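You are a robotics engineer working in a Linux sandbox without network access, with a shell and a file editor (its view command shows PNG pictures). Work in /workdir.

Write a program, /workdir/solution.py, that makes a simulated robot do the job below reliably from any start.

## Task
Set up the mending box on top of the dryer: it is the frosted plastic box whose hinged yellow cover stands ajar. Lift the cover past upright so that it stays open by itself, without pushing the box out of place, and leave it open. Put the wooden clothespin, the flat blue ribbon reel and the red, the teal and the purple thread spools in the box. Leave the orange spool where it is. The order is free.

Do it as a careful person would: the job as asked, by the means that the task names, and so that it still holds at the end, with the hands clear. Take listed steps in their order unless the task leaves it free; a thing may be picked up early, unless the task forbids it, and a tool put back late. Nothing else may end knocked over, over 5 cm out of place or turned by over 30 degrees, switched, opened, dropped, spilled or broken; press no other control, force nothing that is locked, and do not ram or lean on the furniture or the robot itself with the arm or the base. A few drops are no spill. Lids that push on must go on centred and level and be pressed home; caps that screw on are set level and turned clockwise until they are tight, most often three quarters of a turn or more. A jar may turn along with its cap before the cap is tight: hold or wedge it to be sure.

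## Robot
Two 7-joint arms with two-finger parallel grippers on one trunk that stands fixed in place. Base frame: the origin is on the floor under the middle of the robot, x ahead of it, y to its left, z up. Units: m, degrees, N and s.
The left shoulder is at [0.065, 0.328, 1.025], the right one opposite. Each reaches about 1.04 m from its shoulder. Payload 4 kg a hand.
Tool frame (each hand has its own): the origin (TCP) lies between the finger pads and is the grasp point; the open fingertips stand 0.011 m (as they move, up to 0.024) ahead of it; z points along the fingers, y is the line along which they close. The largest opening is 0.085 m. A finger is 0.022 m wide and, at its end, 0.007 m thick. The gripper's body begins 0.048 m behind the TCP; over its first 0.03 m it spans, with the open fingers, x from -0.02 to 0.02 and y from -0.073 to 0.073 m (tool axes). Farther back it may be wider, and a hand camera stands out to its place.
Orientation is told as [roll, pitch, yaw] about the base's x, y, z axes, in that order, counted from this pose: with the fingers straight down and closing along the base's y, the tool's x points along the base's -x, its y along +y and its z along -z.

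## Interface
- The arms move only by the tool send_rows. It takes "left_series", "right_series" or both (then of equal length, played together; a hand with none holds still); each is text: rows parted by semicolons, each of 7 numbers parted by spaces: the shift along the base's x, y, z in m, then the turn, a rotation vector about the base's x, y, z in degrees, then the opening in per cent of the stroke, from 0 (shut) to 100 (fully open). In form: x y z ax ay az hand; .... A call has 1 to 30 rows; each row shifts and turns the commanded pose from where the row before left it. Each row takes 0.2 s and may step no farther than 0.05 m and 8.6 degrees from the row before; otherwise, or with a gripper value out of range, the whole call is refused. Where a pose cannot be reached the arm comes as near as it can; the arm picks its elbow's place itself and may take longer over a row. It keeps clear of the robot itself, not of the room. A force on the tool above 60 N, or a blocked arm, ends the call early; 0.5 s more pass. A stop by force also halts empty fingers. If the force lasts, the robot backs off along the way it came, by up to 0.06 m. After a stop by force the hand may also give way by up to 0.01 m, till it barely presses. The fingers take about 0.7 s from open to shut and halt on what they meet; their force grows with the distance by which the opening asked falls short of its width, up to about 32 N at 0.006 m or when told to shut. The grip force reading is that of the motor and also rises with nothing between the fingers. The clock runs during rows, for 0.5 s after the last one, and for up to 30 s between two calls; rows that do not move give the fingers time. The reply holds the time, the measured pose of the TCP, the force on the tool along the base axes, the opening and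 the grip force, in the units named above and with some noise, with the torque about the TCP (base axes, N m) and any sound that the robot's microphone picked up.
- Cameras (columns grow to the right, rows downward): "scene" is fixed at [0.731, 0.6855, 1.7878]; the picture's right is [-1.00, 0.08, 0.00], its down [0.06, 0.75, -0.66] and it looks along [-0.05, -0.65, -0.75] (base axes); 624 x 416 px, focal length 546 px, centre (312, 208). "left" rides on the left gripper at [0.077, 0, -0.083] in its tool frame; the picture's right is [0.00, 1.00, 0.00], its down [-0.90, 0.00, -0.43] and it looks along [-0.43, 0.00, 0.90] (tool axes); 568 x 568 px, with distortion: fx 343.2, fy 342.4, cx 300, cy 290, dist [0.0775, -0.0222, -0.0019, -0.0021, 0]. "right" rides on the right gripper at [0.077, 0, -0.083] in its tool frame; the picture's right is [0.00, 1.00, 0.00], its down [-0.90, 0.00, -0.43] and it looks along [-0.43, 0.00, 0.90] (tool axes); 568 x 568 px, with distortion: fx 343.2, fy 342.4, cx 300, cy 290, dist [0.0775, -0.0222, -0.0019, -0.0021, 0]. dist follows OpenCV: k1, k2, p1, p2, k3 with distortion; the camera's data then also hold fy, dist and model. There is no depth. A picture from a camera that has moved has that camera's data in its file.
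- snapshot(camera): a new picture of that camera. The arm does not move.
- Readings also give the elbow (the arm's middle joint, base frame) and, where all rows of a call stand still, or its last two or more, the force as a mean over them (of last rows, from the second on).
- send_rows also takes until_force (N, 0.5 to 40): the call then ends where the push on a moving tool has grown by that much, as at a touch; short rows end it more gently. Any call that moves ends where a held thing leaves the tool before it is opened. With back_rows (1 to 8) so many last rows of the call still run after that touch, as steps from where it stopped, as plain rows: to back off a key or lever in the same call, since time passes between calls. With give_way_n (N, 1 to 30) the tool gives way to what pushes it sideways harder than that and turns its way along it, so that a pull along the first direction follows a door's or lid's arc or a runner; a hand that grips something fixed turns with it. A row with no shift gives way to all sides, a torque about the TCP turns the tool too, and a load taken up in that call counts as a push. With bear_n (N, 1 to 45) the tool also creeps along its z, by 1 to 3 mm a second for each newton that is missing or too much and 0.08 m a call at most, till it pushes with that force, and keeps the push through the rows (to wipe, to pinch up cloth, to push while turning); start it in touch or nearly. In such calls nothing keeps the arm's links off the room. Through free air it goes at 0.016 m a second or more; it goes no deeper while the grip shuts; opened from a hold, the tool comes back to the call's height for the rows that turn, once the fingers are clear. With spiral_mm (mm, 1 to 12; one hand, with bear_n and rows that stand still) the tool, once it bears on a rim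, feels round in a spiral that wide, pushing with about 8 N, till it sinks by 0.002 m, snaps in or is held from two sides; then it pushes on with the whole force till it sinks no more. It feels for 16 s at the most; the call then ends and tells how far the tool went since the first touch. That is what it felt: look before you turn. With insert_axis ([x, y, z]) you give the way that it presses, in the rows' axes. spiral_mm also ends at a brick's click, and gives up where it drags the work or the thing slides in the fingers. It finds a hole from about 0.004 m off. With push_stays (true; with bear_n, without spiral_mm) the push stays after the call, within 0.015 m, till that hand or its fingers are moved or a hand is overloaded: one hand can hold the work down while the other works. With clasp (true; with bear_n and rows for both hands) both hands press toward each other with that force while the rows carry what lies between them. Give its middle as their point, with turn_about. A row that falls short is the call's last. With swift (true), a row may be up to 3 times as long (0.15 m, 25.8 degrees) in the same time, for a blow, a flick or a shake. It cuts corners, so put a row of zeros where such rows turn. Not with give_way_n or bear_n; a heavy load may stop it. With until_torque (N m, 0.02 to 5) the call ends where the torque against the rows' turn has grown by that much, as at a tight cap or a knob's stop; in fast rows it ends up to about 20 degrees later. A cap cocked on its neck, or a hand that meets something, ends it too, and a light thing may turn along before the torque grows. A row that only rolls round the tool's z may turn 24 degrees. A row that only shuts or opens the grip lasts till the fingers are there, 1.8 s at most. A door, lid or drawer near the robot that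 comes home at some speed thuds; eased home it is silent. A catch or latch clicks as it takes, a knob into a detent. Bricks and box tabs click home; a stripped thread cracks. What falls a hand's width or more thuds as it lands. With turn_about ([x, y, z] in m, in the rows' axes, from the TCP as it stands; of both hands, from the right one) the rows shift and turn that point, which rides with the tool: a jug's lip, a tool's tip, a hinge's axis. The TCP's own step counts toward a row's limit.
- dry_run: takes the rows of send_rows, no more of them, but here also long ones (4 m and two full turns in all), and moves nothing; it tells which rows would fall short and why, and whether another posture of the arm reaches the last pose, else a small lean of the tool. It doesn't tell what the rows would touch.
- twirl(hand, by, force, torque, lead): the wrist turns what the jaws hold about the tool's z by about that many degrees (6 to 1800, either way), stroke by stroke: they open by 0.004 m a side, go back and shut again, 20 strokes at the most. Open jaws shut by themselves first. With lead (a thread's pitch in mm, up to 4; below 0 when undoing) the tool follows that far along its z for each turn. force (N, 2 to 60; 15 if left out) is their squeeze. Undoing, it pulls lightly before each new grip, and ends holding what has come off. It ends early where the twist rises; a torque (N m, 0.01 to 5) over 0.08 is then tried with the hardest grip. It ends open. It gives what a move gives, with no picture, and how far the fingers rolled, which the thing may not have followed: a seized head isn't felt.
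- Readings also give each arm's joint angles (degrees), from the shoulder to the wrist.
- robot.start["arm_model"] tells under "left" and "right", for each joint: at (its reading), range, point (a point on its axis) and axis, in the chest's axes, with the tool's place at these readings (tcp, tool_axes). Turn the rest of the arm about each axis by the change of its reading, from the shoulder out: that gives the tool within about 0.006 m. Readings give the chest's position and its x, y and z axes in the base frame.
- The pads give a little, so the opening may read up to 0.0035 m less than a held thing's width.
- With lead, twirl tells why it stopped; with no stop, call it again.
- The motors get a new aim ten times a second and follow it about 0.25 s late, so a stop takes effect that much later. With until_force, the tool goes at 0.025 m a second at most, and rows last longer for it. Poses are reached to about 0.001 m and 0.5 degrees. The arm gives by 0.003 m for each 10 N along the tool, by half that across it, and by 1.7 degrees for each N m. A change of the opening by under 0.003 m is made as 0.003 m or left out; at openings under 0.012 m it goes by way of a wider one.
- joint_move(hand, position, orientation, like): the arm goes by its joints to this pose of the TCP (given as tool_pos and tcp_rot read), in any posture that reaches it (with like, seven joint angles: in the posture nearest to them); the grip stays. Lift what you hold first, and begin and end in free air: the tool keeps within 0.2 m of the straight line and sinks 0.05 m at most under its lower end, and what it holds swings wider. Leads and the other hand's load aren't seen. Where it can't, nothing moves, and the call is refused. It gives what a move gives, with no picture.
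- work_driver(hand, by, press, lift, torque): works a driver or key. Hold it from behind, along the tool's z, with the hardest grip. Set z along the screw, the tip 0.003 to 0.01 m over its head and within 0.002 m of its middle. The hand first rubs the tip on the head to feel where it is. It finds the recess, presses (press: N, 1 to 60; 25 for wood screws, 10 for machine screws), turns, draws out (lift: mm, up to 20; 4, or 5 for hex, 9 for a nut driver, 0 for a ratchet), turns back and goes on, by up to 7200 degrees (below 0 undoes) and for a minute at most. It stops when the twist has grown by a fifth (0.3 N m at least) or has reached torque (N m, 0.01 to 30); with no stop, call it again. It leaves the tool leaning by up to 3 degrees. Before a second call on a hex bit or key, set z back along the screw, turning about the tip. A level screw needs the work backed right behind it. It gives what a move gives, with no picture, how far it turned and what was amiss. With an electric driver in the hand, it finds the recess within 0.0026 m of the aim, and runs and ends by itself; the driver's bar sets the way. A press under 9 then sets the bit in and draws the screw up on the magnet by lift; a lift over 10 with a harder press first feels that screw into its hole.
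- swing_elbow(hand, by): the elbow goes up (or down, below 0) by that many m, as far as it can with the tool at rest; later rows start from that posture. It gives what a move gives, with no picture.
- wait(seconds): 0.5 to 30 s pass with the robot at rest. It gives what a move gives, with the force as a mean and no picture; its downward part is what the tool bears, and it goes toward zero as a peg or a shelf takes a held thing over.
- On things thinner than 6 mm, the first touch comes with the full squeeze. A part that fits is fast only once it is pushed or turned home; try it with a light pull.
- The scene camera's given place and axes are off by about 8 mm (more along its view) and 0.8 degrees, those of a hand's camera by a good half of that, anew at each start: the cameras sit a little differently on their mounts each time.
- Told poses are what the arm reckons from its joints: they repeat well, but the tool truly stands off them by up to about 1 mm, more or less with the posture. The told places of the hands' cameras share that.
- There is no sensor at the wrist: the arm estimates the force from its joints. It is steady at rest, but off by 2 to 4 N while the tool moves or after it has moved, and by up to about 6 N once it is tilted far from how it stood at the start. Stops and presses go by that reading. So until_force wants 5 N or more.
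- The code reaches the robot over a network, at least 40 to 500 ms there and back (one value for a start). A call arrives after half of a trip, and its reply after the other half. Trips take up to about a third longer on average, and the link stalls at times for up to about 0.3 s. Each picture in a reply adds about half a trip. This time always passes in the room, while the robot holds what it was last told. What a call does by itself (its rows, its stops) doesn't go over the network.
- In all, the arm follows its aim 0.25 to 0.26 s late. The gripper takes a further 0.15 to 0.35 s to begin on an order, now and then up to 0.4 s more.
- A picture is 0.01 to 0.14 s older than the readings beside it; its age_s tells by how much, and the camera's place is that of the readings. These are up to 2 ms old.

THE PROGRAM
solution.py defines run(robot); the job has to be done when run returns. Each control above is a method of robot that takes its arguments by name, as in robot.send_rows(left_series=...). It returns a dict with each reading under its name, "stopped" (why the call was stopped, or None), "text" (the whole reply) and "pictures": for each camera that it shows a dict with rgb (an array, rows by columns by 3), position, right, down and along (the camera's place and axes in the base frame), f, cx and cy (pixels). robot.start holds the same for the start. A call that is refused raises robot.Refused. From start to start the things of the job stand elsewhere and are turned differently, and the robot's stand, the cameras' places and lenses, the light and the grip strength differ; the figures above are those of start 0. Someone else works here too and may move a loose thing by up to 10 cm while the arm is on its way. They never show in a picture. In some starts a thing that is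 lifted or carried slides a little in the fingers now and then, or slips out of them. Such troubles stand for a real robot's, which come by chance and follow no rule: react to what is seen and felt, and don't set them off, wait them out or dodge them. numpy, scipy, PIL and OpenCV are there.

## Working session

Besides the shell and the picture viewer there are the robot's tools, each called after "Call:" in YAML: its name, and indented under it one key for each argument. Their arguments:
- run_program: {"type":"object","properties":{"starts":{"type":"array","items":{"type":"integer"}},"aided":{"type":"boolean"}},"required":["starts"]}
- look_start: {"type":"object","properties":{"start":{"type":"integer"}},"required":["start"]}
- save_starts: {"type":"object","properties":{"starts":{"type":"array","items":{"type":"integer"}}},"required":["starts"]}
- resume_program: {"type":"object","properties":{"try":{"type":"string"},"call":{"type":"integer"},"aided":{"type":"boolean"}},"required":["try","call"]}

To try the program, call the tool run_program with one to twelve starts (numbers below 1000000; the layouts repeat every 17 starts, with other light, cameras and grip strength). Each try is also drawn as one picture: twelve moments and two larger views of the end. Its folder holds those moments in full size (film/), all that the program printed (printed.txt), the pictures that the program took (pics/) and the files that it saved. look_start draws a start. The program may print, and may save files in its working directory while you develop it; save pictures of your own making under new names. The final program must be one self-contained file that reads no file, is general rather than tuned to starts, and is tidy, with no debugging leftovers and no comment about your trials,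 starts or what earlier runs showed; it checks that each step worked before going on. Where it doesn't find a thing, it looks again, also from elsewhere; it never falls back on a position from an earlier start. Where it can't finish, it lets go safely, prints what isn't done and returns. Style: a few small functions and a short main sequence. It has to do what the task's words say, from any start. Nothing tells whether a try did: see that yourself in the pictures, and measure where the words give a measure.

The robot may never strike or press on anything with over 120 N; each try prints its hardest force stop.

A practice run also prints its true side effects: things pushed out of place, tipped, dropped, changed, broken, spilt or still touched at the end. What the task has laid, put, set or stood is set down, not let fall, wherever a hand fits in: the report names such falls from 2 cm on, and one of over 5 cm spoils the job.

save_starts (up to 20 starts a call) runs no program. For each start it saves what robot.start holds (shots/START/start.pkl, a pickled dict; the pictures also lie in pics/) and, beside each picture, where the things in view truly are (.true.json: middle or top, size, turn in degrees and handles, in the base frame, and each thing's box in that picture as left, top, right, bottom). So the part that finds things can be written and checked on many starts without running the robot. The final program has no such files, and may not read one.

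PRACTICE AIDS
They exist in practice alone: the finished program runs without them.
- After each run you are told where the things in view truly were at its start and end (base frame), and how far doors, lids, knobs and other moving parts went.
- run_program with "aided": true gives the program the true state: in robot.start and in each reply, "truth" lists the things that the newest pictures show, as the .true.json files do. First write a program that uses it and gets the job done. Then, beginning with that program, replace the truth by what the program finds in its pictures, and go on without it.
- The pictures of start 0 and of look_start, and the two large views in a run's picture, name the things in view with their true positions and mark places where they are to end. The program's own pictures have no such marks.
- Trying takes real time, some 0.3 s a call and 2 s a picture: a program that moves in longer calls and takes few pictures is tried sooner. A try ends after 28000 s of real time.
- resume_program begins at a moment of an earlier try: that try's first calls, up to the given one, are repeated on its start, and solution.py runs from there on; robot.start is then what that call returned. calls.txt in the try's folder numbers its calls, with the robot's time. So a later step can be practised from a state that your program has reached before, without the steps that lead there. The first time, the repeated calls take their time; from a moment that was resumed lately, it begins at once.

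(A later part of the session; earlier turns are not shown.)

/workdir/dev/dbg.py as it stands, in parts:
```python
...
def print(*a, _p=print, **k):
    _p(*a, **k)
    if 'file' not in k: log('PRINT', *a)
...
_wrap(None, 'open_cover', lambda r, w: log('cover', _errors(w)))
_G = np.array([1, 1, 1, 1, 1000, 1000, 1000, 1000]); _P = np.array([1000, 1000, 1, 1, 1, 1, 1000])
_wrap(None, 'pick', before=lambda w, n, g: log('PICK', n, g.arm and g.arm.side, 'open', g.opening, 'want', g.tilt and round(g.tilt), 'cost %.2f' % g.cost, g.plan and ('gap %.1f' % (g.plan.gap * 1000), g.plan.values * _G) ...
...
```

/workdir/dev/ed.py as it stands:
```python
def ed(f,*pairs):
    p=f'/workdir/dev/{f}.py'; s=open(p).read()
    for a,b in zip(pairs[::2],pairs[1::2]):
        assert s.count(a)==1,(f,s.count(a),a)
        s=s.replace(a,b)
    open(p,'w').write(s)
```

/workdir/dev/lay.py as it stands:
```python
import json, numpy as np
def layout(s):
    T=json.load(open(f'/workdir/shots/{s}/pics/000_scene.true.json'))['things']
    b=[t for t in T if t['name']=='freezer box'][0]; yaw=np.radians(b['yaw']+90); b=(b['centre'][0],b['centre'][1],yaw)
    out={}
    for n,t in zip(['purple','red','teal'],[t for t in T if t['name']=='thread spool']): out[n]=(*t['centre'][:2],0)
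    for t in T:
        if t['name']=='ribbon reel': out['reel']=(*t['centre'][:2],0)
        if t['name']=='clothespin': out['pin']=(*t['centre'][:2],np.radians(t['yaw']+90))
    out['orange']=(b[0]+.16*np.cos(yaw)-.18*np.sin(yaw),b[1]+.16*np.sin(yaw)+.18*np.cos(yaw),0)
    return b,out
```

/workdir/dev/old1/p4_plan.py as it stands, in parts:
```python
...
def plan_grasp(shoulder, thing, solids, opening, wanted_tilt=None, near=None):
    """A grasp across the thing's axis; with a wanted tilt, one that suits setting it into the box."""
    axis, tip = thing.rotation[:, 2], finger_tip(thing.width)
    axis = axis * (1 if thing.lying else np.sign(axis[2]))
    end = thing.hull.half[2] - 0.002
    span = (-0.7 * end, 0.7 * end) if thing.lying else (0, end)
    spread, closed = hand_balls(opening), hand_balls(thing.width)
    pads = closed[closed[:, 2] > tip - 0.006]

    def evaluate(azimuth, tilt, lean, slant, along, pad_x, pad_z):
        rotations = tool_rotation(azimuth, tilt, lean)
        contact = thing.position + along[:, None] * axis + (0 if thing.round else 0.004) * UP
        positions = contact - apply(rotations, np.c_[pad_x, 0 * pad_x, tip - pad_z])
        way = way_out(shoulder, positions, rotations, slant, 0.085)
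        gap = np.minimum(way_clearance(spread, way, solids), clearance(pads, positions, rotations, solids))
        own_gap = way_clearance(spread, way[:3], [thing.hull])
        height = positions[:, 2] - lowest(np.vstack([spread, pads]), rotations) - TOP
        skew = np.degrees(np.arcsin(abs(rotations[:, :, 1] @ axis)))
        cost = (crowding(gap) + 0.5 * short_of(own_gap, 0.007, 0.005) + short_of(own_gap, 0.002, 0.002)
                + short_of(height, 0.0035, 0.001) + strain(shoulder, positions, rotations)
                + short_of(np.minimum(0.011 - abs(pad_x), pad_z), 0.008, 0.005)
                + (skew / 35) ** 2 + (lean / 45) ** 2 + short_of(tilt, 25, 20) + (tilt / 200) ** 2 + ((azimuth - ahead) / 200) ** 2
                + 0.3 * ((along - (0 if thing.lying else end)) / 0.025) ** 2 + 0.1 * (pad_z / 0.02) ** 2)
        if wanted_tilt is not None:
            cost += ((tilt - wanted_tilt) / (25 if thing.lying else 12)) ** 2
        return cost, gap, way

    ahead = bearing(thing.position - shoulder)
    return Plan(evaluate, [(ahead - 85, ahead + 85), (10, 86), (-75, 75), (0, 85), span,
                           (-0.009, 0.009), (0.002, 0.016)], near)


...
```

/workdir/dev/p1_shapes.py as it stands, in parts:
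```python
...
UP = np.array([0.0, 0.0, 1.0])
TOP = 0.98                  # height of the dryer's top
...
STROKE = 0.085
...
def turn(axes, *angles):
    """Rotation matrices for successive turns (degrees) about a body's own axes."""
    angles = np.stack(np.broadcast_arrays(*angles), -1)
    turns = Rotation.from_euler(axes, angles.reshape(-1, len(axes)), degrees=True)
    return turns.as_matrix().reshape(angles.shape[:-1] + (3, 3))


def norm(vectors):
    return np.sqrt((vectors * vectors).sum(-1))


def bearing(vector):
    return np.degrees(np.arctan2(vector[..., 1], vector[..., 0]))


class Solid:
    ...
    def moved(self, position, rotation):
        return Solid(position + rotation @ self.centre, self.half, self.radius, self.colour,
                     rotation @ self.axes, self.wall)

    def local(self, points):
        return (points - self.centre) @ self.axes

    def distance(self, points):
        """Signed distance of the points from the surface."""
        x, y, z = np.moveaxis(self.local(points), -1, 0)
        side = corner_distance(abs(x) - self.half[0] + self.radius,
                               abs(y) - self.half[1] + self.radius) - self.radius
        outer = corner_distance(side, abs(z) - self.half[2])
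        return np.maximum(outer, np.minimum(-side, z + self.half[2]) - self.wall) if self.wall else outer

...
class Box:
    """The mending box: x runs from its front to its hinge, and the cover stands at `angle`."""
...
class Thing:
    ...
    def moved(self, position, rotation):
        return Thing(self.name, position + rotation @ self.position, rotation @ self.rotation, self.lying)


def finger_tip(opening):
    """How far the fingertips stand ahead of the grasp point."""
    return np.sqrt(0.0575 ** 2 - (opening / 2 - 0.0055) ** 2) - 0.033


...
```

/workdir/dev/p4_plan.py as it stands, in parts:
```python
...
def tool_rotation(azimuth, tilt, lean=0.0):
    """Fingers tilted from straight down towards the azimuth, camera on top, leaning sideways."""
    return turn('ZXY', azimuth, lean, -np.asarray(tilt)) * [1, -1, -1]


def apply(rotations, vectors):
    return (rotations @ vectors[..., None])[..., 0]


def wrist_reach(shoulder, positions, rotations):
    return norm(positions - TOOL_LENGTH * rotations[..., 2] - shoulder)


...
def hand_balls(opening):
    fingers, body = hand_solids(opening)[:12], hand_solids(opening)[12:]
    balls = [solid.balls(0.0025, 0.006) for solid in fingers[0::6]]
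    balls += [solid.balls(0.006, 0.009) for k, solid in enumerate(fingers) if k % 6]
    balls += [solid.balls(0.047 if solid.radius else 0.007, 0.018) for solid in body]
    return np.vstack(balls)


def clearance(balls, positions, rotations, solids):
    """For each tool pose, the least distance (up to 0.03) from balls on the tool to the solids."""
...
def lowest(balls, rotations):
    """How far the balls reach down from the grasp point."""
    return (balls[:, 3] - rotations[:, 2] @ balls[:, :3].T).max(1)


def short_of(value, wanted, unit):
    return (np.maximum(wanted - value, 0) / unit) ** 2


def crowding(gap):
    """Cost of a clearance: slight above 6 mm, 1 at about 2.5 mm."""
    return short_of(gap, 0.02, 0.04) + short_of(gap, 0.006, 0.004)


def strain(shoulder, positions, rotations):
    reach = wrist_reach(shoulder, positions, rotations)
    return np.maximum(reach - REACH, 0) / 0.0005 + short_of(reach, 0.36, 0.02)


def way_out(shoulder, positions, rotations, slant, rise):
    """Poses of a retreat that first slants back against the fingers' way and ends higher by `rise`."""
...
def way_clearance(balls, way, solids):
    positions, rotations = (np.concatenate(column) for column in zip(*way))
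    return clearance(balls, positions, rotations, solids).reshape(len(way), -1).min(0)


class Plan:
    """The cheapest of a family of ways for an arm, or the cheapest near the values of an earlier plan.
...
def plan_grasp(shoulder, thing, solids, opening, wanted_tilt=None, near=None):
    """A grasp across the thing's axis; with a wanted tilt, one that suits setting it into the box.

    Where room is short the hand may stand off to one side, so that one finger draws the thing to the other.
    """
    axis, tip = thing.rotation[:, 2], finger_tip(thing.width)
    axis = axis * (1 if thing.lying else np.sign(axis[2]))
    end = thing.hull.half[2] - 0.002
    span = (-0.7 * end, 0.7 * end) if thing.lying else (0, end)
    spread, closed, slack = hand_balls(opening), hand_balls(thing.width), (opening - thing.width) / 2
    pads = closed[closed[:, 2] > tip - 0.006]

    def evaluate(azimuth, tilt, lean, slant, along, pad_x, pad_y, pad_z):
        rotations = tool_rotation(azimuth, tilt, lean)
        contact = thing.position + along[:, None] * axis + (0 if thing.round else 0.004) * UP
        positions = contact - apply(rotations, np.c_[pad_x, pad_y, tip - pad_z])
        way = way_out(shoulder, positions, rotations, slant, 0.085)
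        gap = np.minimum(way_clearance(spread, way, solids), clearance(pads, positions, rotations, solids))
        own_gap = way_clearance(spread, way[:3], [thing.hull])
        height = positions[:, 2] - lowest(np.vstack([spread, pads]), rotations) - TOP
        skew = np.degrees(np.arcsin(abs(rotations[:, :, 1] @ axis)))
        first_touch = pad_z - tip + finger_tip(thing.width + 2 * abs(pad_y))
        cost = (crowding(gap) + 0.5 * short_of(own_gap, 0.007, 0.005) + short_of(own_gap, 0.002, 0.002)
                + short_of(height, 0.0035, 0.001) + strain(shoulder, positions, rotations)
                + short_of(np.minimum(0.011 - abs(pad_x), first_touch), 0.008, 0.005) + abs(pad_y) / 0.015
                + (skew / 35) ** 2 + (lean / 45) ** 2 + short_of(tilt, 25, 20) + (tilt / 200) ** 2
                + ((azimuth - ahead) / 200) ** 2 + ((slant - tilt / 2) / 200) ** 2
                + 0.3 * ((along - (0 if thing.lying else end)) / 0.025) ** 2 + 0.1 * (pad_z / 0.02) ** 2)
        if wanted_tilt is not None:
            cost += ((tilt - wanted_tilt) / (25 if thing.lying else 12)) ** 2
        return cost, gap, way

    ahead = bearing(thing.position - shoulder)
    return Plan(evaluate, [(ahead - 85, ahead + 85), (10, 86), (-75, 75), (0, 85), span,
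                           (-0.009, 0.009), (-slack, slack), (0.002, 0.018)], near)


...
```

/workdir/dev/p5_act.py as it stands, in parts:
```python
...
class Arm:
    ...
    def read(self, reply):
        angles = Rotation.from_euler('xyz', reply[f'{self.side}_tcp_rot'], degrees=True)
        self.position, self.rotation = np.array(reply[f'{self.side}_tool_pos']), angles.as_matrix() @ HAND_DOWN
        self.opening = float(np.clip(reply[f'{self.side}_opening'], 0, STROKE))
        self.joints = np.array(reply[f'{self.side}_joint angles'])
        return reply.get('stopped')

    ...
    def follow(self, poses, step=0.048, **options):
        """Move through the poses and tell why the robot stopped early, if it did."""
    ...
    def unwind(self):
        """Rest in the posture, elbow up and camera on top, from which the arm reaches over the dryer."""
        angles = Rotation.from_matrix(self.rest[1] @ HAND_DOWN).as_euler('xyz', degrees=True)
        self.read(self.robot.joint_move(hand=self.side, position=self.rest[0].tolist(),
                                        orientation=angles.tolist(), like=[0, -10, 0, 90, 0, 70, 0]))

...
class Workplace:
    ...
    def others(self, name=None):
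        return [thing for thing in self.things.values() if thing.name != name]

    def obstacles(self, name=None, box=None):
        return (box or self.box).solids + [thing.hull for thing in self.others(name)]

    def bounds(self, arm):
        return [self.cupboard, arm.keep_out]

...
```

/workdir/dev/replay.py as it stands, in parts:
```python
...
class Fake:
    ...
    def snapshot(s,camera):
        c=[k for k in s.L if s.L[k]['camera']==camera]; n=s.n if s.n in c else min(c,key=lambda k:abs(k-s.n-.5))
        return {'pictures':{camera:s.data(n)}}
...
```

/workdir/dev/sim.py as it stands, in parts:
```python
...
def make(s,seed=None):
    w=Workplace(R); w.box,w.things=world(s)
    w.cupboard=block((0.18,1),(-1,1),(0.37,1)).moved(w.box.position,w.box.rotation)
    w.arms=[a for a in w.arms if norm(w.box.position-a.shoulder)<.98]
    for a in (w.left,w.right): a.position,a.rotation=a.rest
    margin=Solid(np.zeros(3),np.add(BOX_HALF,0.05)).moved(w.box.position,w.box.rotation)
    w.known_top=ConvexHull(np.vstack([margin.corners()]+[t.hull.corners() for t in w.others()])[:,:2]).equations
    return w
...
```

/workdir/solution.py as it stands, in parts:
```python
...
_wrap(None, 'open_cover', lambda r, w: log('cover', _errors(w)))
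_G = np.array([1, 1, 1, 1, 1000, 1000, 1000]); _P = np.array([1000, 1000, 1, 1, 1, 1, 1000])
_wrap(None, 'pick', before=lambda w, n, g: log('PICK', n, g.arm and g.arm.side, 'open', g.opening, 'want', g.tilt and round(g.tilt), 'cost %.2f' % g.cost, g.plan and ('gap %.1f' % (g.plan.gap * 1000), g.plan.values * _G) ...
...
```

```bash
cd /workdir/dev; cat > t9.py <<'E'
exec(open('/workdir/dev/sim.py').read().split("if __name__")[0])
np.set_printoptions(precision=1)
w=make(9); th=w.things['purple spool']; side=sys.argv[1]; arm=getattr(w,side); print(th.position*1000, w.box.values*[1000,1000,1,1])
for ang in (28.8,0,119):
 box=Box(*w.box.values[:3],ang)
 for opening in (.036,.06,.085):
  B=hand_balls(opening); tip=finger_tip(.03); slack=(opening-.03)/2-.002
  def ev(x,full=False):
    az,tilt,lean,along,px,py,pz=x
    R=tool_rotation(az,tilt,lean); P=th.position+along[:,None]*UP-apply(R,np.c_[px,py,tip-pz])
    gap=clearance(B,P,R,box.solids); own=clearance(B,P,R,[th.hull]); h=P[:,2]-lowest(B,R)-TOP
    c=-gap*1000+np.maximum(wrist_reach(arm.shoulder,P,R)-.7355,0)*1e4+np.maximum(.002-h,0)*5e3+np.maximum(.001-own,0)*5e3
    return (P,R,gap) if full else c
  a=bearing(th.position-arm.shoulder); best=None
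  for seed in range(2):
    r=differential_evolution(ev,[(a-45,a+45),(45,92),(-180,180),(0,.02),(-.009,.009),(-slack,slack),(.003,.018)],popsize=12,maxiter=70,vectorized=True,updating='deferred',polish=False,rng=seed,tol=0)
    if best is None or r.fun<best.fun: best=r
  P,R,g=ev(best.x[:,None],True); pts=B[:,:3]@R[0].T+P[0]; d=np.array([s.distance(pts)-B[:,3] for s in box.solids]); i,j=np.unravel_index(d.argmin(),d.shape)
  print(side,ang,opening,'gap %.1f'%(g[0]*1000),best.x*[1,1,1,1e3,1e3,1e3,1e3],'solid',i,'ball',B[j]*1000,'at',box.body.local(pts[j])*1000+[0,0,45],flush=True)
E
export OMP_NUM_THREADS=1 OPENBLAS_NUM_THREADS=1; (python3 t9.py right > s1.txt & python3 t9.py left > s2.txt; wait); cat s1.txt s2.txt
```

```text
[ 979.   53. 1002.] [850.   70.    0.   28.8]
right 28.8 0.036 gap -8.0 [37.4 70.4 31.8 19.8 -9.  -1.   3.1] solid 0 ball [ -9. -35. -82.   7.] at [ 45.7 -67.2  89. ]
right 28.8 0.06 gap -7.3 [ 28.4  63.9  36.1  19.8  -8.9 -11.7   3.2] solid 1 ball [ -2.  -31.6 -83.4   6. ] at [ 56.6 -72.7  95.5]
right 28.8 0.085 gap -7.0 [ 22.   59.4  34.5  19.3  -8.5 -23.8   3.7] solid 0 ball [ -9. -35. -82.   7.] at [ 54.9 -68.6  90. ]
right 0 0.036 gap -8.5 [37.6 70.5 30.1 19.8 -8.8 -0.7  3. ] solid 0 ball [ -9. -35. -82.   7.] at [ 44.7 -66.3  88.5]
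right 0 0.06 gap -7.4 [30.3 65.9 41.9 19.5 -8.3 -8.9  3. ] solid 0 ball [ -9. -35. -82.   7.] at [ 51.9 -71.5  89.6]
right 0 0.085 gap -6.8 [ 25.1  61.5  31.2  19.6  -7.9 -18.7   3.1] solid 1 ball [ -9. -35. -82.   7.] at [ 51.6 -65.5  91.2]
right 119 0.036 gap -7.6 [37.3 70.  31.6 19.7 -9.  -1.   3.3] solid 0 ball [-13.  -18.  -83.7   7. ] at [ 51.4 -78.9  77.8]
right 119 0.06 gap -6.4 [32.  66.2 33.4 19.8 -8.7 -8.6  3.3] solid 0 ball [ -9. -35. -82.   7.] at [ 49.7 -67.2  90.6]
right 119 0.085 gap -6.5 [ 26.7  63.1  30.3  20.   -8.9 -18.3   3. ] solid 0 ball [ -9. -35. -82.   7.] at [ 51.2 -66.2  90.5]
[ 979.   53. 1002.] [850.   70.    0.   28.8]
left 28.8 0.036 gap -21.5 [-49.   76.1 -14.4  19.4  -8.9   0.9   8. ] solid 0 ball [-49.  11. -90.   7.] at [45.5 59.2 30.7]
left 28.8 0.06 gap -18.5 [-45.3  72.6 -14.   19.8  -8.9  13.    6. ] solid 0 ball [-49.  11. -90.   7.] at [48.5 64.9 35.6]
left 28.8 0.085 gap -11.5 [  0.2  47.1 -31.8  19.9  -9.  -25.4   3.2] solid 1 ball [ -10.6  -10.6 -126.    24. ] at [ 20.4  22.  133.4]
left 0 0.036 gap -21.2 [-49.1  76.1 -14.3  19.7  -8.6   0.9   8.6] solid 0 ball [ -9.  35. -97.   7.] at [37.6 47.9 75.8]
left 0 0.06 gap -18.6 [-16.1  51.9  -0.5  19.9  -8.8  -7.1   3.1] solid 0 ball [-49. -11. -90.   7.] at [22.8 18.1 78.4]
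left 0 0.085 gap -8.8 [ -2.3  45.2 -40.9  19.9  -8.7 -25.4   3.1] solid 0 ball [ -7.5 -62.2 -86.3   6. ] at [57.2 63.7 75.3]
left 119 0.036 gap -21.3 [-49.4  76.  -13.1  20.   -8.6   0.8   7.7] solid 0 ball [ -9.  35. -82.   7.] at [45.7 37.  72.5]
left 119 0.06 gap -18.5 [-45.6  72.7 -13.3  19.9  -8.9  11.9   6.3] solid 0 ball [-49.  11. -90.   7.] at [48.5 64.3 35.6]
left 119 0.085 gap -8.9 [ -2.7  45.7 -39.6  19.8  -9.  -25.2   3.3] solid 0 ball [-49. -11. -90.   7.] at [23.1  8.  88.1]
```

```bash
cd /workdir/dev; sed -e 's/for ang in (28.8,0,119):/for PZ,ang in [(p,float(sys.argv[2])) for p in (0,-.004,-.008)]:/' -e 's/(.003,.018)/(PZ,.018)/' -e 's/(.036,.06,.085)/(.036,.055)/' -e 's/(-180,180)/(-30,100)/' t9.py > t10.py;  export OMP_NUM_THREADS=1 OPENBLAS_NUM_THREADS=1; (python3 t10.py right 28.8 > s1.txt & python3 t10.py right 119 > s2.txt; wait); cat s1.txt s2.txt; ls /workdir/runs/007_start0/film /workdir/shots/9/pics
```

```text
[ 979.   53. 1002.] [850.   70.    0.   28.8]
right 28.8 0.036 gap -7.5 [36.6 69.1 33.6 19.  -8.7 -0.9  0.8] solid 0 ball [-13.  -18.  -70.3   7. ] at [ 59.  -71.3  74.7]
right 28.8 0.055 gap -5.8 [29.1 64.6 49.3 19.7 -8.8 -7.4  0.1] solid 1 ball [ -2.  -38.9 -81.9   6. ] at [ 57.2 -78.1  99.1]
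right 28.8 0.036 gap -7.4 [37.1 68.9 35.2 18.7 -7.7 -0.7 -3.5] solid 1 ball [ -2.  -45.4 -77.9   6. ] at [ 45.3 -65.6 101.8]
right 28.8 0.055 gap -2.3 [30.8 65.7 55.  18.3 -8.9 -4.1 -3.9] solid 1 ball [ -2.  -46.2 -80.6   6. ] at [ 55.8 -81.  103.9]
right 28.8 0.036 gap -0.4 [30.9 65.1 57.1 17.8 -8.9 -0.5 -7.9] solid 1 ball [ -9. -35. -82.   7.] at [ 51.3 -88.2  94.7]
right 28.8 0.055 gap 1.4 [35.7 70.  61.  19.5 -8.1  2.8 -7.8] solid 0 ball [-13.5 -19.6 -61.9   6. ] at [ 63.6 -79.6  74.2]
[ 979.   53. 1002.] [850.   70.    0.   28.8]
right 119.0 0.036 gap -7.4 [38.2 70.3 32.3 19.7 -8.8 -0.7  0.5] solid 0 ball [-13.  -18.  -70.3   7. ] at [ 58.7 -72.4  74.2]
right 119.0 0.055 gap -5.6 [32.4 65.7 30.2 19.6 -8.9 -9.2  0.5] solid 1 ball [  7.5 -57.5 -54.2   6. ] at [ 65.4 -35.9 106.3]
right 119.0 0.036 gap -5.7 [38.8 70.7 36.4 19.6 -9.   0.1 -3.8] solid 1 ball [  7.5 -52.  -50.1   6. ] at [ 65.2 -45.9 105.7]
right 119.0 0.055 gap -6.0 [40.2 75.1 46.3 16.1 -6.1 -1.1 -2.9] solid 1 ball [ -0.  -56.1 -46.8   6. ] at [ 63.  -46.3  95. ]
right 119.0 0.036 gap -5.7 [39.4 73.5 41.  19.  -8.2 -0.7 -7. ] solid 1 ball [  7.5 -52.  -50.1   6. ] at [ 63.9 -52.8 103.3]
right 119.0 0.055 gap -6.0 [37.7 70.8 45.8 10.4 -6.   1.  -6.2] solid 1 ball [  7.5 -56.1 -46.8   6. ] at [ 67.6 -48.6  99.9]
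/workdir/runs/007_start0/film:
00_0s.png
01_46s.png
02_81s.png
03_120s.png
04_176s.png
05_240s.png
06_285s.png
07_338s.png
08_417s.png
09_500s.png
10_512s.png
11_560s.png

/workdir/shots/9/pics:
000_left.json
000_left.png
000_left.true.json
000_right.json
000_right.png
000_right.true.json
000_scene.json
000_scene.png
000_scene.true.json
```

View /workdir/shots/9/pics/000_scene.png

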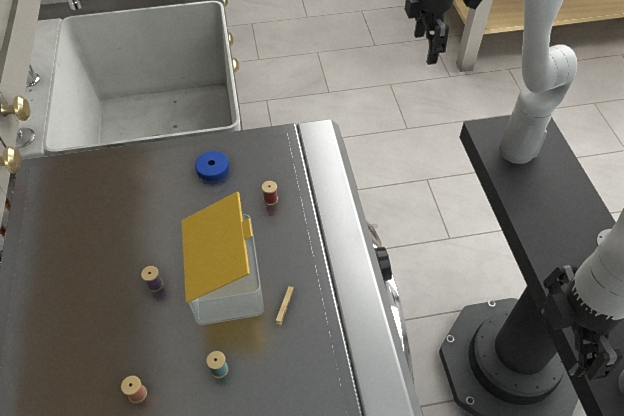

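```bash
cd /workdir/dev; cat > t11.py <<'E'
exec(open('/workdir/dev/sim.py').read().split("if __name__")[0])
w=make(9); th=w.things['purple spool']; arm=w.right
cases=[('box',0,.015,0),('box',0,.025,0),('box',-.015,0,0),('box',-.025,0,0),('box',0,0,-12),('box',0,0,12)] if sys.argv[1]=='a' else [('sp',0,-.015),('sp',0,-.025),('sp',.015,-.015),('sp',.015,0),('sp',.025,0),('sp',-.01,-.025)]
for c in cases:
    box=Box(*(w.box.values+[*c[1:],0])) if c[0]=='box' else w.box
    t=th.moved(np.r_[c[1:],0],np.eye(3)) if c[0]=='sp' else th
    p=min((plan_grasp(arm.shoulder,t,box.solids,.03+e) for e in (.008,.008,.022)),key=lambda p:p.cost)
    print(c,'cost %.2f gap %.1f'%(p.cost,p.gap*1000),p.values*[1,1,1,1,1000,1000,1000,1000],flush=True)
E
export OMP_NUM_THREADS=1 OPENBLAS_NUM_THREADS=1; (python3 t11.py a > s1.txt & python3 t11.py b > s2.txt; wait); cat s1.txt s2.txt
```

```text
('box', 0, 0.015, 0) cost 7.12 gap 2.6 [29. 65. 54.  1. 20. -9. -2.  2.]
('box', 0, 0.025, 0) cost 5.03 gap 3.9 [24. 61. 49. 14. 20. -8. -4.  4.]
('box', -0.015, 0, 0) cost 11.73 gap -5.8 [38. 72. 35. 26. 19. -6. -7.  7.]
('box', -0.025, 0, 0) cost 4.66 gap 2.3 [ 40.  76.  37.  11.  20.  -7. -11.   7.]
('box', 0, 0, -12) cost 15.43 gap -7.6 [41. 75. 32. 21. 20. -9. -9.  4.]
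('box', 0, 0, 12) cost 14.54 gap -7.0 [34. 70. 43.  6. 19. -6. -9.  8.]
('sp', 0, -0.015) cost 6.86 gap 2.4 [28. 64. 54.  9. 20. -9. -4.  3.]
('sp', 0, -0.025) cost 4.70 gap 3.6 [26. 62. 47. 16. 20. -7. -2.  4.]
('sp', 0.015, -0.015) cost 6.65 gap 1.3 [ 27.  67.  46.  44.  20.  -9. -11.   5.]
('sp', 0.015, 0) cost 15.96 gap -7.3 [40. 78. 39. 29. 19. -8. -4.  2.]
('sp', 0.025, 0) cost 14.16 gap -6.9 [ 37.  82.  18.   2.  20.  -9. -10.  17.]
('sp', -0.01, -0.025) cost 5.82 gap 1.8 [ 19.  54.  48.  10.  20.  -7. -11.   7.]
```

```bash
cd /workdir/dev; cat > e4.py <<'E'

def run(robot):
    np.set_printoptions(precision=1, suppress=True)
    a = Arm(robot, 'left'); a.follow([(a.position * [1, 1, 0] + a.rest[0] * UP, a.rotation)]); a.unwind()
    def where(p):
        T = robot.snapshot(camera='scene')['truth']
        return min((np.array(t['centre']) for t in T if 'spool' in t['name']), key=lambda c: norm(c - p))
    R = tool_rotation(0, 50); a.asked = 0; low = lowest(hand_balls(0.0), R[None])[0]
    for p, d, hs in ((np.array([.686, .13, 1.002]), 1, (.016, .024, .031, .038)), (np.array([.819, .317, 1.002]), 1, (.038,))):
        for h in hs:
            p = where(p)
            if p[2] < 1.0: break
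            s = np.array([p[0] - .010, p[1] - d * .03, TOP + h + low])
            a.follow([(a.position * [1, 1, 0] + 1.16 * UP, a.rotation), (s * [1, 1, 0] + 1.16 * UP, R)]); a.follow([(s, R)], .02)
            a.follow([(s + [0, d * .033, 0], R)], .004); a.follow([(s, R), (s + [-.03, 0, .1], R)], .02)
            q = where(p); print('h', h, (q - p) * 1000); p = q
E
cat p1_shapes.py p2_sight.py p3_find.py p4_plan.py p5_act.py e4.py > ../solution.py
```

```text
(no output)
```

Call:
run_program:
  starts: [0]
  aided: true

```text
start 0: the program ran to its end; ended at 73 s after 32 calls; force stops 0; side effects: none; picture: runs/010_start0/film.png
truly, at the start (base frame, m): freezer box lid middle [0.856, 0.12, 1.105], turned to 28.8 degrees (shut 0.0, open 125.0); clothespin middle [0.802, -0.182, 0.983], turned 136.0 degrees; freezer box middle [0.85, 0.12, 1.025], turned -90.0 degrees; ribbon reel middle [0.73, 0.052, 0.99], turned 158.0 degrees; thread spool middle [0.819, 0.317, 1.002], turned 148.0 degrees; thread spool middle [0.9, -0.206, 1.002], turned -45.0 degrees; thread spool middle [0.686, 0.13, 1.002], turned -52.0 degrees; dryer chime key middle [0.553, -0.196, 0.873], slid to -0.0 (shut 0.0, open 0.002); dryer power key middle [0.553, 0.174, 0.851], slid to -0.0 (shut 0.0, open 0.002); dryer low heat key middle [0.553, -0.139, 0.873], slid to -0.0 (shut 0.0, open 0.002); washer chime key middle [0.553, 0.54, 0.873], slid to -0.0 (shut 0.0, open 0.002); dryer program dial middle [0.546, 0.091, 0.902], turned to 0.0 degrees (shut 0.0, open 315.0); dryer more dry key middle [0.553, -0.082, 0.873], slid to -0.0 (shut 0.0, open 0.002); washer soak key middle [0.553, 0.597, 0.873], slid to -0.0 (shut 0.0, open 0.002); washer hot key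 middle [0.553, 0.654, 0.873], slid to -0.0 (shut 0.0, open 0.002)
truly, at the end (base frame, m): freezer box lid middle [0.856, 0.12, 1.105], turned to 28.8 degrees (shut 0.0, open 125.0); clothespin middle [0.802, -0.182, 0.983], turned 136.0 degrees; freezer box middle [0.85, 0.12, 1.025], turned -90.0 degrees; ribbon reel middle [0.73, 0.052, 0.99], turned 158.0 degrees; thread spool middle [0.82, 0.341, 1.002], turned 158.0 degrees; thread spool middle [0.9, -0.206, 1.002], turned -45.0 degrees; thread spool middle [0.69, 0.243, 1.002], turned -67.0 degrees; thread spool middle [1.01, 0.3, 1.002], turned 0.0 degrees; dryer chime key middle [0.553, -0.196, 0.873], slid to -0.0 (shut 0.0, open 0.002); dryer low heat key middle [0.553, -0.139, 0.873], slid to -0.0 (shut 0.0, open 0.002); dryer power key middle [0.553, 0.174, 0.851], slid to -0.0 (shut 0.0, open 0.002); dryer program dial middle [0.546, 0.091, 0.902], turned to 0.0 degrees (shut 0.0, open 315.0); dryer more dry key middle [0.553, -0.082, 0.873], slid to -0.0 (shut 0.0, open 0.002); washer chime key middle [0.553, 0.54, 0.873], slid to -0.0 (shut 0.0, open 0.002)
truly, parts that move: freezer box lid turns from 0 (shut) to 125 (open) degrees: 28.8 at the start, 28.8 to 28.8 on the way, 28.8 at the end; dryer chime key slides from 0 (shut) to 2 (open) mm: -0 at the start, -0 to -0 on the way, -0 at the end; dryer power key slides from 0 (shut) to 2 (open) mm: -0 at the start, -0 to -0 on the way, -0 at the end; dryer low heat key slides from 0 (shut) to 2 (open) mm: -0 at the start, -0 to -0 on the way, -0 at the end; washer chime key slides from 0 (shut) to 2 (open) mm: -0 at the start, -0 to -0 on the way, -0 at the end; dryer program dial turns from 0 (shut) to 315 (open) degrees: 0 at the start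, 0 to 0 on the way, 0 at the end; dryer more dry key slides from 0 (shut) to 2 (open) mm: -0 at the start, -0 to -0 on the way, -0 at the end; washer soak key slides from 0 (shut) to 2 (open) mm: -0 at the start, -0 to -0 on the way, -0 at the end
h 0.016 [ 2. 29.  0.]
h 0.024 [ 1. 30.  0.]
h 0.031 [ 1. 30.  0.]
h 0.038 [ 0. 24.  0.]
h 0.038 [ 1. 24.  0.]
```

```bash
cd /workdir/dev; python3 - <<'E'
from ed import ed
ed('p4_plan','''def in_fingers(''','''def plan_nudge(shoulder, thing, solids, shift, near=None):
    """A way to where the lower of the open fingers can slide a thing along by the given shift."""
    hand, corners, direction = hand_balls(STROKE), thing.hull.corners(), shift / norm(shift)
    behind = thing.position - direction * (((thing.position - corners) @ direction).max() + 0.014)
    tip = np.array([0, STROKE / 2 + 0.0035, finger_tip(STROKE) - 0.004])

    def evaluate(azimuth, tilt, lean, slant, height):
        rotations = tool_rotation(azimuth, tilt, lean)
        tips = np.where(rotations[:, 2, 1:2] < 0, tip, tip * [1, -1, 1])
        positions = behind + height[:, None] * UP - apply(rotations, tips)
        way = way_out(shoulder, positions, rotations, slant, 0.085)
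        sweep = [(positions + shift * share, rotations) for share in (0.33, 0.67, 1)]
        gap = np.minimum(way_clearance(hand, way + sweep, solids), way_clearance(hand, way[:3], [thing.hull]))
        cost = (crowding(gap) + short_of(positions[:, 2] - lowest(hand, rotations) - TOP, 0.0035, 0.001)
                + strain(shoulder, positions, rotations) + strain(shoulder, *sweep[-1])
                + (lean / 150) ** 2 + (height / 0.025) ** 2)
        return cost, gap, way

    ahead = bearing(thing.position - shoulder)
    return Plan(evaluate, [(ahead - 70, ahead + 70), (20, 86), (-90, 90), (0, 85), (-0.01, 0.016)], near)


def in_fingers(''')
E
cat > t12.py <<'E'
exec(open('/workdir/dev/sim.py').read().split("if __name__")[0])
w=make(9); th=w.things['purple spool']; arm=getattr(w,sys.argv[1]); S=w.obstacles('purple spool')+w.bounds(arm)
for a in (-135,-110,-90,-65,-45,45,65,90,110,135):
    d=turn('Z',a)[:,0]; t=time.time()
    p=plan_nudge(arm.shoulder,th,S,d*.045); t=time.time()-t
    g=plan_grasp(arm.shoulder,th.moved(d*.07,np.eye(3)),S,.038)
    print(sys.argv[1],a,'cost %.2f gap %.1f'%(p.cost,p.gap*1000),p.values*[1,1,1,1,1000],'%.1fs'%t,'| grasp at 7cm %.2f'%g.cost,g.values[:3],flush=True)
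E
export OMP_NUM_THREADS=1 OPENBLAS_NUM_THREADS=1; (python3 t12.py left > s1.txt & python3 t12.py right > s2.txt; wait); cat s1.txt s2.txt
```

```text
left -135 cost 63.54 gap -25.4 [-20.  60. -69.  21.  16.] 3.9s | grasp at 7cm 49.81 [-36.  41.  30.]
left -110 cost 45.47 gap -20.4 [ 14.  39. -51.   9.  16.] 2.9s | grasp at 7cm 18.56 [-2. 67. 37.]
left -90 cost 33.63 gap -16.7 [ 25.  30. -57.   8.  16.] 3.1s | grasp at 7cm 16.71 [ 2. 76. 34.]
left -65 cost 50.68 gap -22.1 [-49.  86.  40.   0.   6.] 3.0s | grasp at 7cm 46.75 [ 0. 78. 25.]
left -45 cost 62.78 gap -25.1 [-71.  65.  74.  25.  16.] 2.7s | grasp at 7cm 87.06 [  3.  70. -20.]
left 45 cost 84.05 gap -26.5 [  6.  43. -46.   1.  16.] 3.6s | grasp at 7cm 0.78 [-42.  76.   5.]
left 65 cost 60.58 gap -22.2 [  4.  43. -46.  35.  16.] 2.5s | grasp at 7cm 2.39 [-35.  73. -29.]
left 90 cost 43.49 gap -19.9 [-86.  32.  60.   6.  16.] 3.4s | grasp at 7cm 9.93 [-28.  58. -17.]
left 110 cost 50.27 gap -22.0 [-46.  85.  29.   1.  10.] 2.3s | grasp at 7cm 10.22 [-16.  46. -43.]
left 135 cost 68.88 gap -26.7 [-65.  66.  67.  36.  16.] 2.6s | grasp at 7cm 22.75 [  9.  26. -43.]
right -135 cost 47.49 gap -21.1 [ 44.  83. -59.  26.  16.] 3.2s | grasp at 7cm 8.79 [55. 78. 43.]
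right -110 cost 39.94 gap -18.8 [ 44.  85. -52.  18.  16.] 2.7s | grasp at 7cm 0.48 [58. 76.  0.]
right -90 cost 33.80 gap -16.8 [ 46.  86. -48.   0.  16.] 3.0s | grasp at 7cm 0.40 [52. 75.  1.]
right -65 cost 61.14 gap -24.8 [-11.  30.  86.  46.  16.] 3.4s | grasp at 7cm 0.40 [45. 79.  1.]
right -45 cost 62.64 gap -25.1 [-2. 40. 84. 51. 16.] 2.6s | grasp at 7cm 0.47 [32. 74.  0.]
right 45 cost 30.47 gap -15.6 [ 57.  73. -67.  71.  16.] 3.2s | grasp at 7cm 174.78 [28. 86. 40.]
right 65 cost 27.56 gap -14.5 [ 54.  78. -64.  41.  16.] 1.9s | grasp at 7cm 147.02 [ 31.  75. -21.]
right 90 cost 24.53 gap -13.3 [ 49.  86. -58.  23.  15.] 3.1s | grasp at 7cm 142.46 [ 46.  73. -16.]
right 110 cost 36.01 gap -17.5 [ 57.  78. -69.  80.  16.] 2.4s | grasp at 7cm 100.20 [ 1. 52. 37.]
right 135 cost 45.18 gap -20.4 [-24.  23.  82.  50.  16.] 2.6s | grasp at 7cm 61.76 [19. 53. 16.]
```

```bash
cd /workdir/dev; python3 - <<'E'
from ed import ed
s=open('p4_plan.py').read()
a=s.index('def plan_nudge'); b=s.index('def in_fingers'); open('nudge_unused.py','w').write(s[a:b]); open('p4_plan.py','w').write(s[:a]+s[b:])
ed('p4_plan','''    """A grasp across the thing's axis; with a wanted tilt, one that suits setting it into the box.

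    Where room is short the hand may stand off to one side, so that one finger draws the thing to the other.
    """''','''    """A grasp across the thing's axis; with a wanted tilt, one that suits setting it into the box."""''',
'''along, pad_x, pad_y, pad_z):''','''along, pad_x, pad_z):''',
'''np.c_[pad_x, pad_y, tip - pad_z]''','''np.c_[pad_x, 0 * pad_x, tip - pad_z]''',
'''                + short_of(np.minimum(0.011 - abs(pad_x), first_touch), 0.008, 0.005) + abs(pad_y) / 0.015
''','''                + short_of(np.minimum(0.011 - abs(pad_x), pad_z), 0.008, 0.005)
''',
'''        first_touch = pad_z - tip + finger_tip(thing.width + 2 * abs(pad_y))
''','',
'''(-0.009, 0.009), (-slack, slack), (0.002, 0.018)], near)''','''(-0.009, 0.009), (0.002, 0.016)], near)''',
'''    spread, closed, slack = hand_balls(opening), hand_balls(thing.width), (opening - thing.width) / 2
''','''    spread, closed = hand_balls(opening), hand_balls(thing.width)
''')
ed('dbg','_G = np.array([1, 1, 1, 1, 1000, 1000, 1000, 1000])','_G = np.array([1, 1, 1, 1, 1000, 1000, 1000])')
E
cat > t11.py <<'E'
exec(open('/workdir/dev/sim.py').read().split("if __name__")[0])
w=make(9); th=w.things['purple spool']; arm=w.right
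for a in map(float,sys.argv[1:]):
  for d in (.03,.04,.048):
    box=Box(*(w.box.values+[*turn('Z',a)[:2,0]*d,0,0]))
    p=min((plan_grasp(arm.shoulder,th,box.solids,.03+e) for e in (.008,.008,.022)),key=lambda p:p.cost)
    print(a,d,'cost %.2f gap %.1f'%(p.cost,p.gap*1000),p.values*[1,1,1,1,1000,1000,1000],'room %.0f'%(1000*min(box.body.distance(t.hull.corners()).min() for t in w.others())),flush=True)
# pinch geometry
box=w.box
for tilt in (35,45,55):
  for v in (-.04,-.032):
    R=tool_rotation(box.yaw,tilt); P=box.position+box.rotation@[v,.0785,.081]-R@[0,0,finger_tip(.003)-.008]
    way=way_out(w.left.shoulder,P[None],R[None],np.array([tilt*1.]),.08)
    print(tilt,v,[round(way_clearance(hand_balls(.025),way,[s])[0]*1000,1) for s in [box.shell]+box.cover])
E
export OMP_NUM_THREADS=1 OPENBLAS_NUM_THREADS=1; (python3 t11.py 90 115 > s1.txt & python3 t11.py 135 160 > s2.txt; wait); cat s1.txt; head -6 s2.txt
```

```text
90.0 0.03 cost 4.73 gap 3.2 [26. 63. 45.  1. 20. -8.  3.] room 17
90.0 0.04 cost 3.81 gap 3.6 [22. 60. 42. 22. 20. -7.  4.] room 17
90.0 0.048 cost 3.62 gap 3.3 [50. 84. 27. 43. 20. -9.  2.] room 17
115.0 0.03 cost 3.78 gap 4.2 [31. 66. 42. 35. 20. -7.  4.] room 4
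115.0 0.04 cost 3.62 gap 3.3 [50. 84. 27. 42. 20. -9.  2.] room -0
115.0 0.048 cost 0.98 gap 4.0 [52. 83.  2. 40. 20. -5.  6.] room -4
35 -0.04 [np.float64(-1.9), np.float64(15.1), np.float64(16.4)]
35 -0.032 [np.float64(2.5), np.float64(8.5), np.float64(9.9)]
45 -0.04 [np.float64(-4.0), np.float64(25.1), np.float64(29.2)]
45 -0.032 [np.float64(0.2), np.float64(19.5), np.float64(23.1)]
55 -0.04 [np.float64(-4.7), np.float64(30.0), np.float64(30.0)]
55 -0.032 [np.float64(-2.8), np.float64(29.3), np.float64(30.0)]
135.0 0.03 cost 3.46 gap 3.8 [34. 68. 40. 40. 20. -6.  5.] room 0
135.0 0.04 cost 1.89 gap 5.1 [30. 65. 32. 20. 20. -5.  6.] room -9
135.0 0.048 cost 1.05 gap 5.3 [34. 68. 23.  5. 19. -4. 15.] room -13
160.0 0.03 cost 3.76 gap 4.0 [38. 72. 41. 43. 19. -7.  4.] room 9
160.0 0.04 cost 0.80 gap 5.1 [40. 71. 17.  0. 16. -3. 16.] room 5
160.0 0.048 cost 0.35 gap 6.0 [41. 70.  5.  0. 20. -3. 12.] room 3
```

```bash
cd /workdir/dev; cat > t11.py <<'E'
exec(open('/workdir/dev/sim.py').read().split("if __name__")[0])
w=make(9); box=w.box
for tilt in (40,45,50):
  for v,z in ((-.028,.083),(-.022,.083),(-.016,.083),(-.022,.081)):
    R=tool_rotation(box.yaw,tilt); P=box.position+box.rotation@[v,.0785,z]-R@[0,0,finger_tip(.003)-.008]
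    way=way_out(w.left.shoulder,P[None],R[None],np.array([tilt*1.]),.11)
    print(tilt,v,z,[float(round(way_clearance(hand_balls(.025),way,[s])[0]*1000,1)) for s in [box.shell]+box.cover])
E
python3 t11.py
```

```text
40 -0.028 0.083 [5.8, 9.9, 12.2]
40 -0.022 0.083 [7.3, 5.3, 7.3]
40 -0.016 0.083 [7.3, 0.3, 2.5]
40 -0.022 0.081 [5.3, 6.4, 8.3]
45 -0.028 0.083 [3.8, 15.2, 18.8]
45 -0.022 0.083 [4.2, 11.3, 14.6]
45 -0.016 0.083 [4.2, 6.7, 9.8]
45 -0.022 0.081 [2.2, 12.6, 15.7]
50 -0.028 0.083 [1.5, 20.6, 25.5]
50 -0.022 0.083 [0.9, 16.6, 21.2]
50 -0.016 0.083 [0.9, 12.8, 17.2]
50 -0.022 0.081 [-1.1, 18.1, 22.7]
```

```bash
cd /workdir/dev; cat > t11.py <<'E'
exec(open('/workdir/dev/sim.py').read().split("if __name__")[0])
w=make(9); th=w.things['purple spool']; arm=w.right
for a in (135,150,165,180):
  for d in (.04,.047):
    box=Box(*(w.box.values+[*turn('Z',a)[:2,0]*d,0,float(sys.argv[1])]))
    p=min((plan_grasp(arm.shoulder,th,box.solids,.03+e) for e in (.008,.008,.022)),key=lambda p:p.cost)
    print(box.angle,a,d,'cost %.2f gap %.1f'%(p.cost,p.gap*1000),p.values*[1,1,1,1,1000,1000,1000],flush=True)
E
export OMP_NUM_THREADS=1 OPENBLAS_NUM_THREADS=1; (python3 t11.py 0 > s1.txt & python3 t11.py 90 > s2.txt; wait); cat s1.txt s2.txt
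```

```text
28.8 135 0.04 cost 2.29 gap 4.8 [32. 68. 33. 26. 18. -5. 16.]
28.8 135 0.047 cost 1.16 gap 4.8 [34. 68. 23.  9. 19. -4. 16.]
28.8 150 0.04 cost 1.52 gap 4.3 [42. 74. 16.  5. 20. -4. 16.]
28.8 150 0.047 cost 0.43 gap 5.7 [39. 68.  8.  1. 18. -3. 16.]
28.8 165 0.04 cost 0.74 gap 4.8 [46. 74.  3.  0. 13. -3. 16.]
28.8 165 0.047 cost 0.36 gap 6.6 [46. 73.  1.  0. 16. -2. 15.]
28.8 180 0.04 cost 0.71 gap 5.1 [50. 81.  3.  0. 20. -3. 15.]
28.8 180 0.047 cost 0.36 gap 6.9 [49. 78.  1.  1. 18. -2. 12.]
118.8 135 0.04 cost 4.06 gap 3.4 [50. 85. 30. 64. 20. -9.  2.]
118.8 135 0.047 cost 1.39 gap 3.6 [53. 84.  2. 57. 20. -6.  5.]
118.8 150 0.04 cost 10.43 gap -6.1 [41. 68.  9. 17.  1.  0. 13.]
118.8 150 0.047 cost 1.44 gap 2.9 [53. 84.  1. 76. 20. -5.  6.]
118.8 165 0.04 cost 10.95 gap -6.6 [45. 69.  4. 16.  5.  3.  7.]
118.8 165 0.047 cost 2.50 gap 3.1 [50. 83. 20. 84. 19. -6.  5.]
118.8 180 0.04 cost 11.40 gap -6.5 [41. 76. 27. 51. 19. -5.  8.]
118.8 180 0.047 cost 10.71 gap -6.4 [42. 73. 18. 11. 18. -0. 10.]
```

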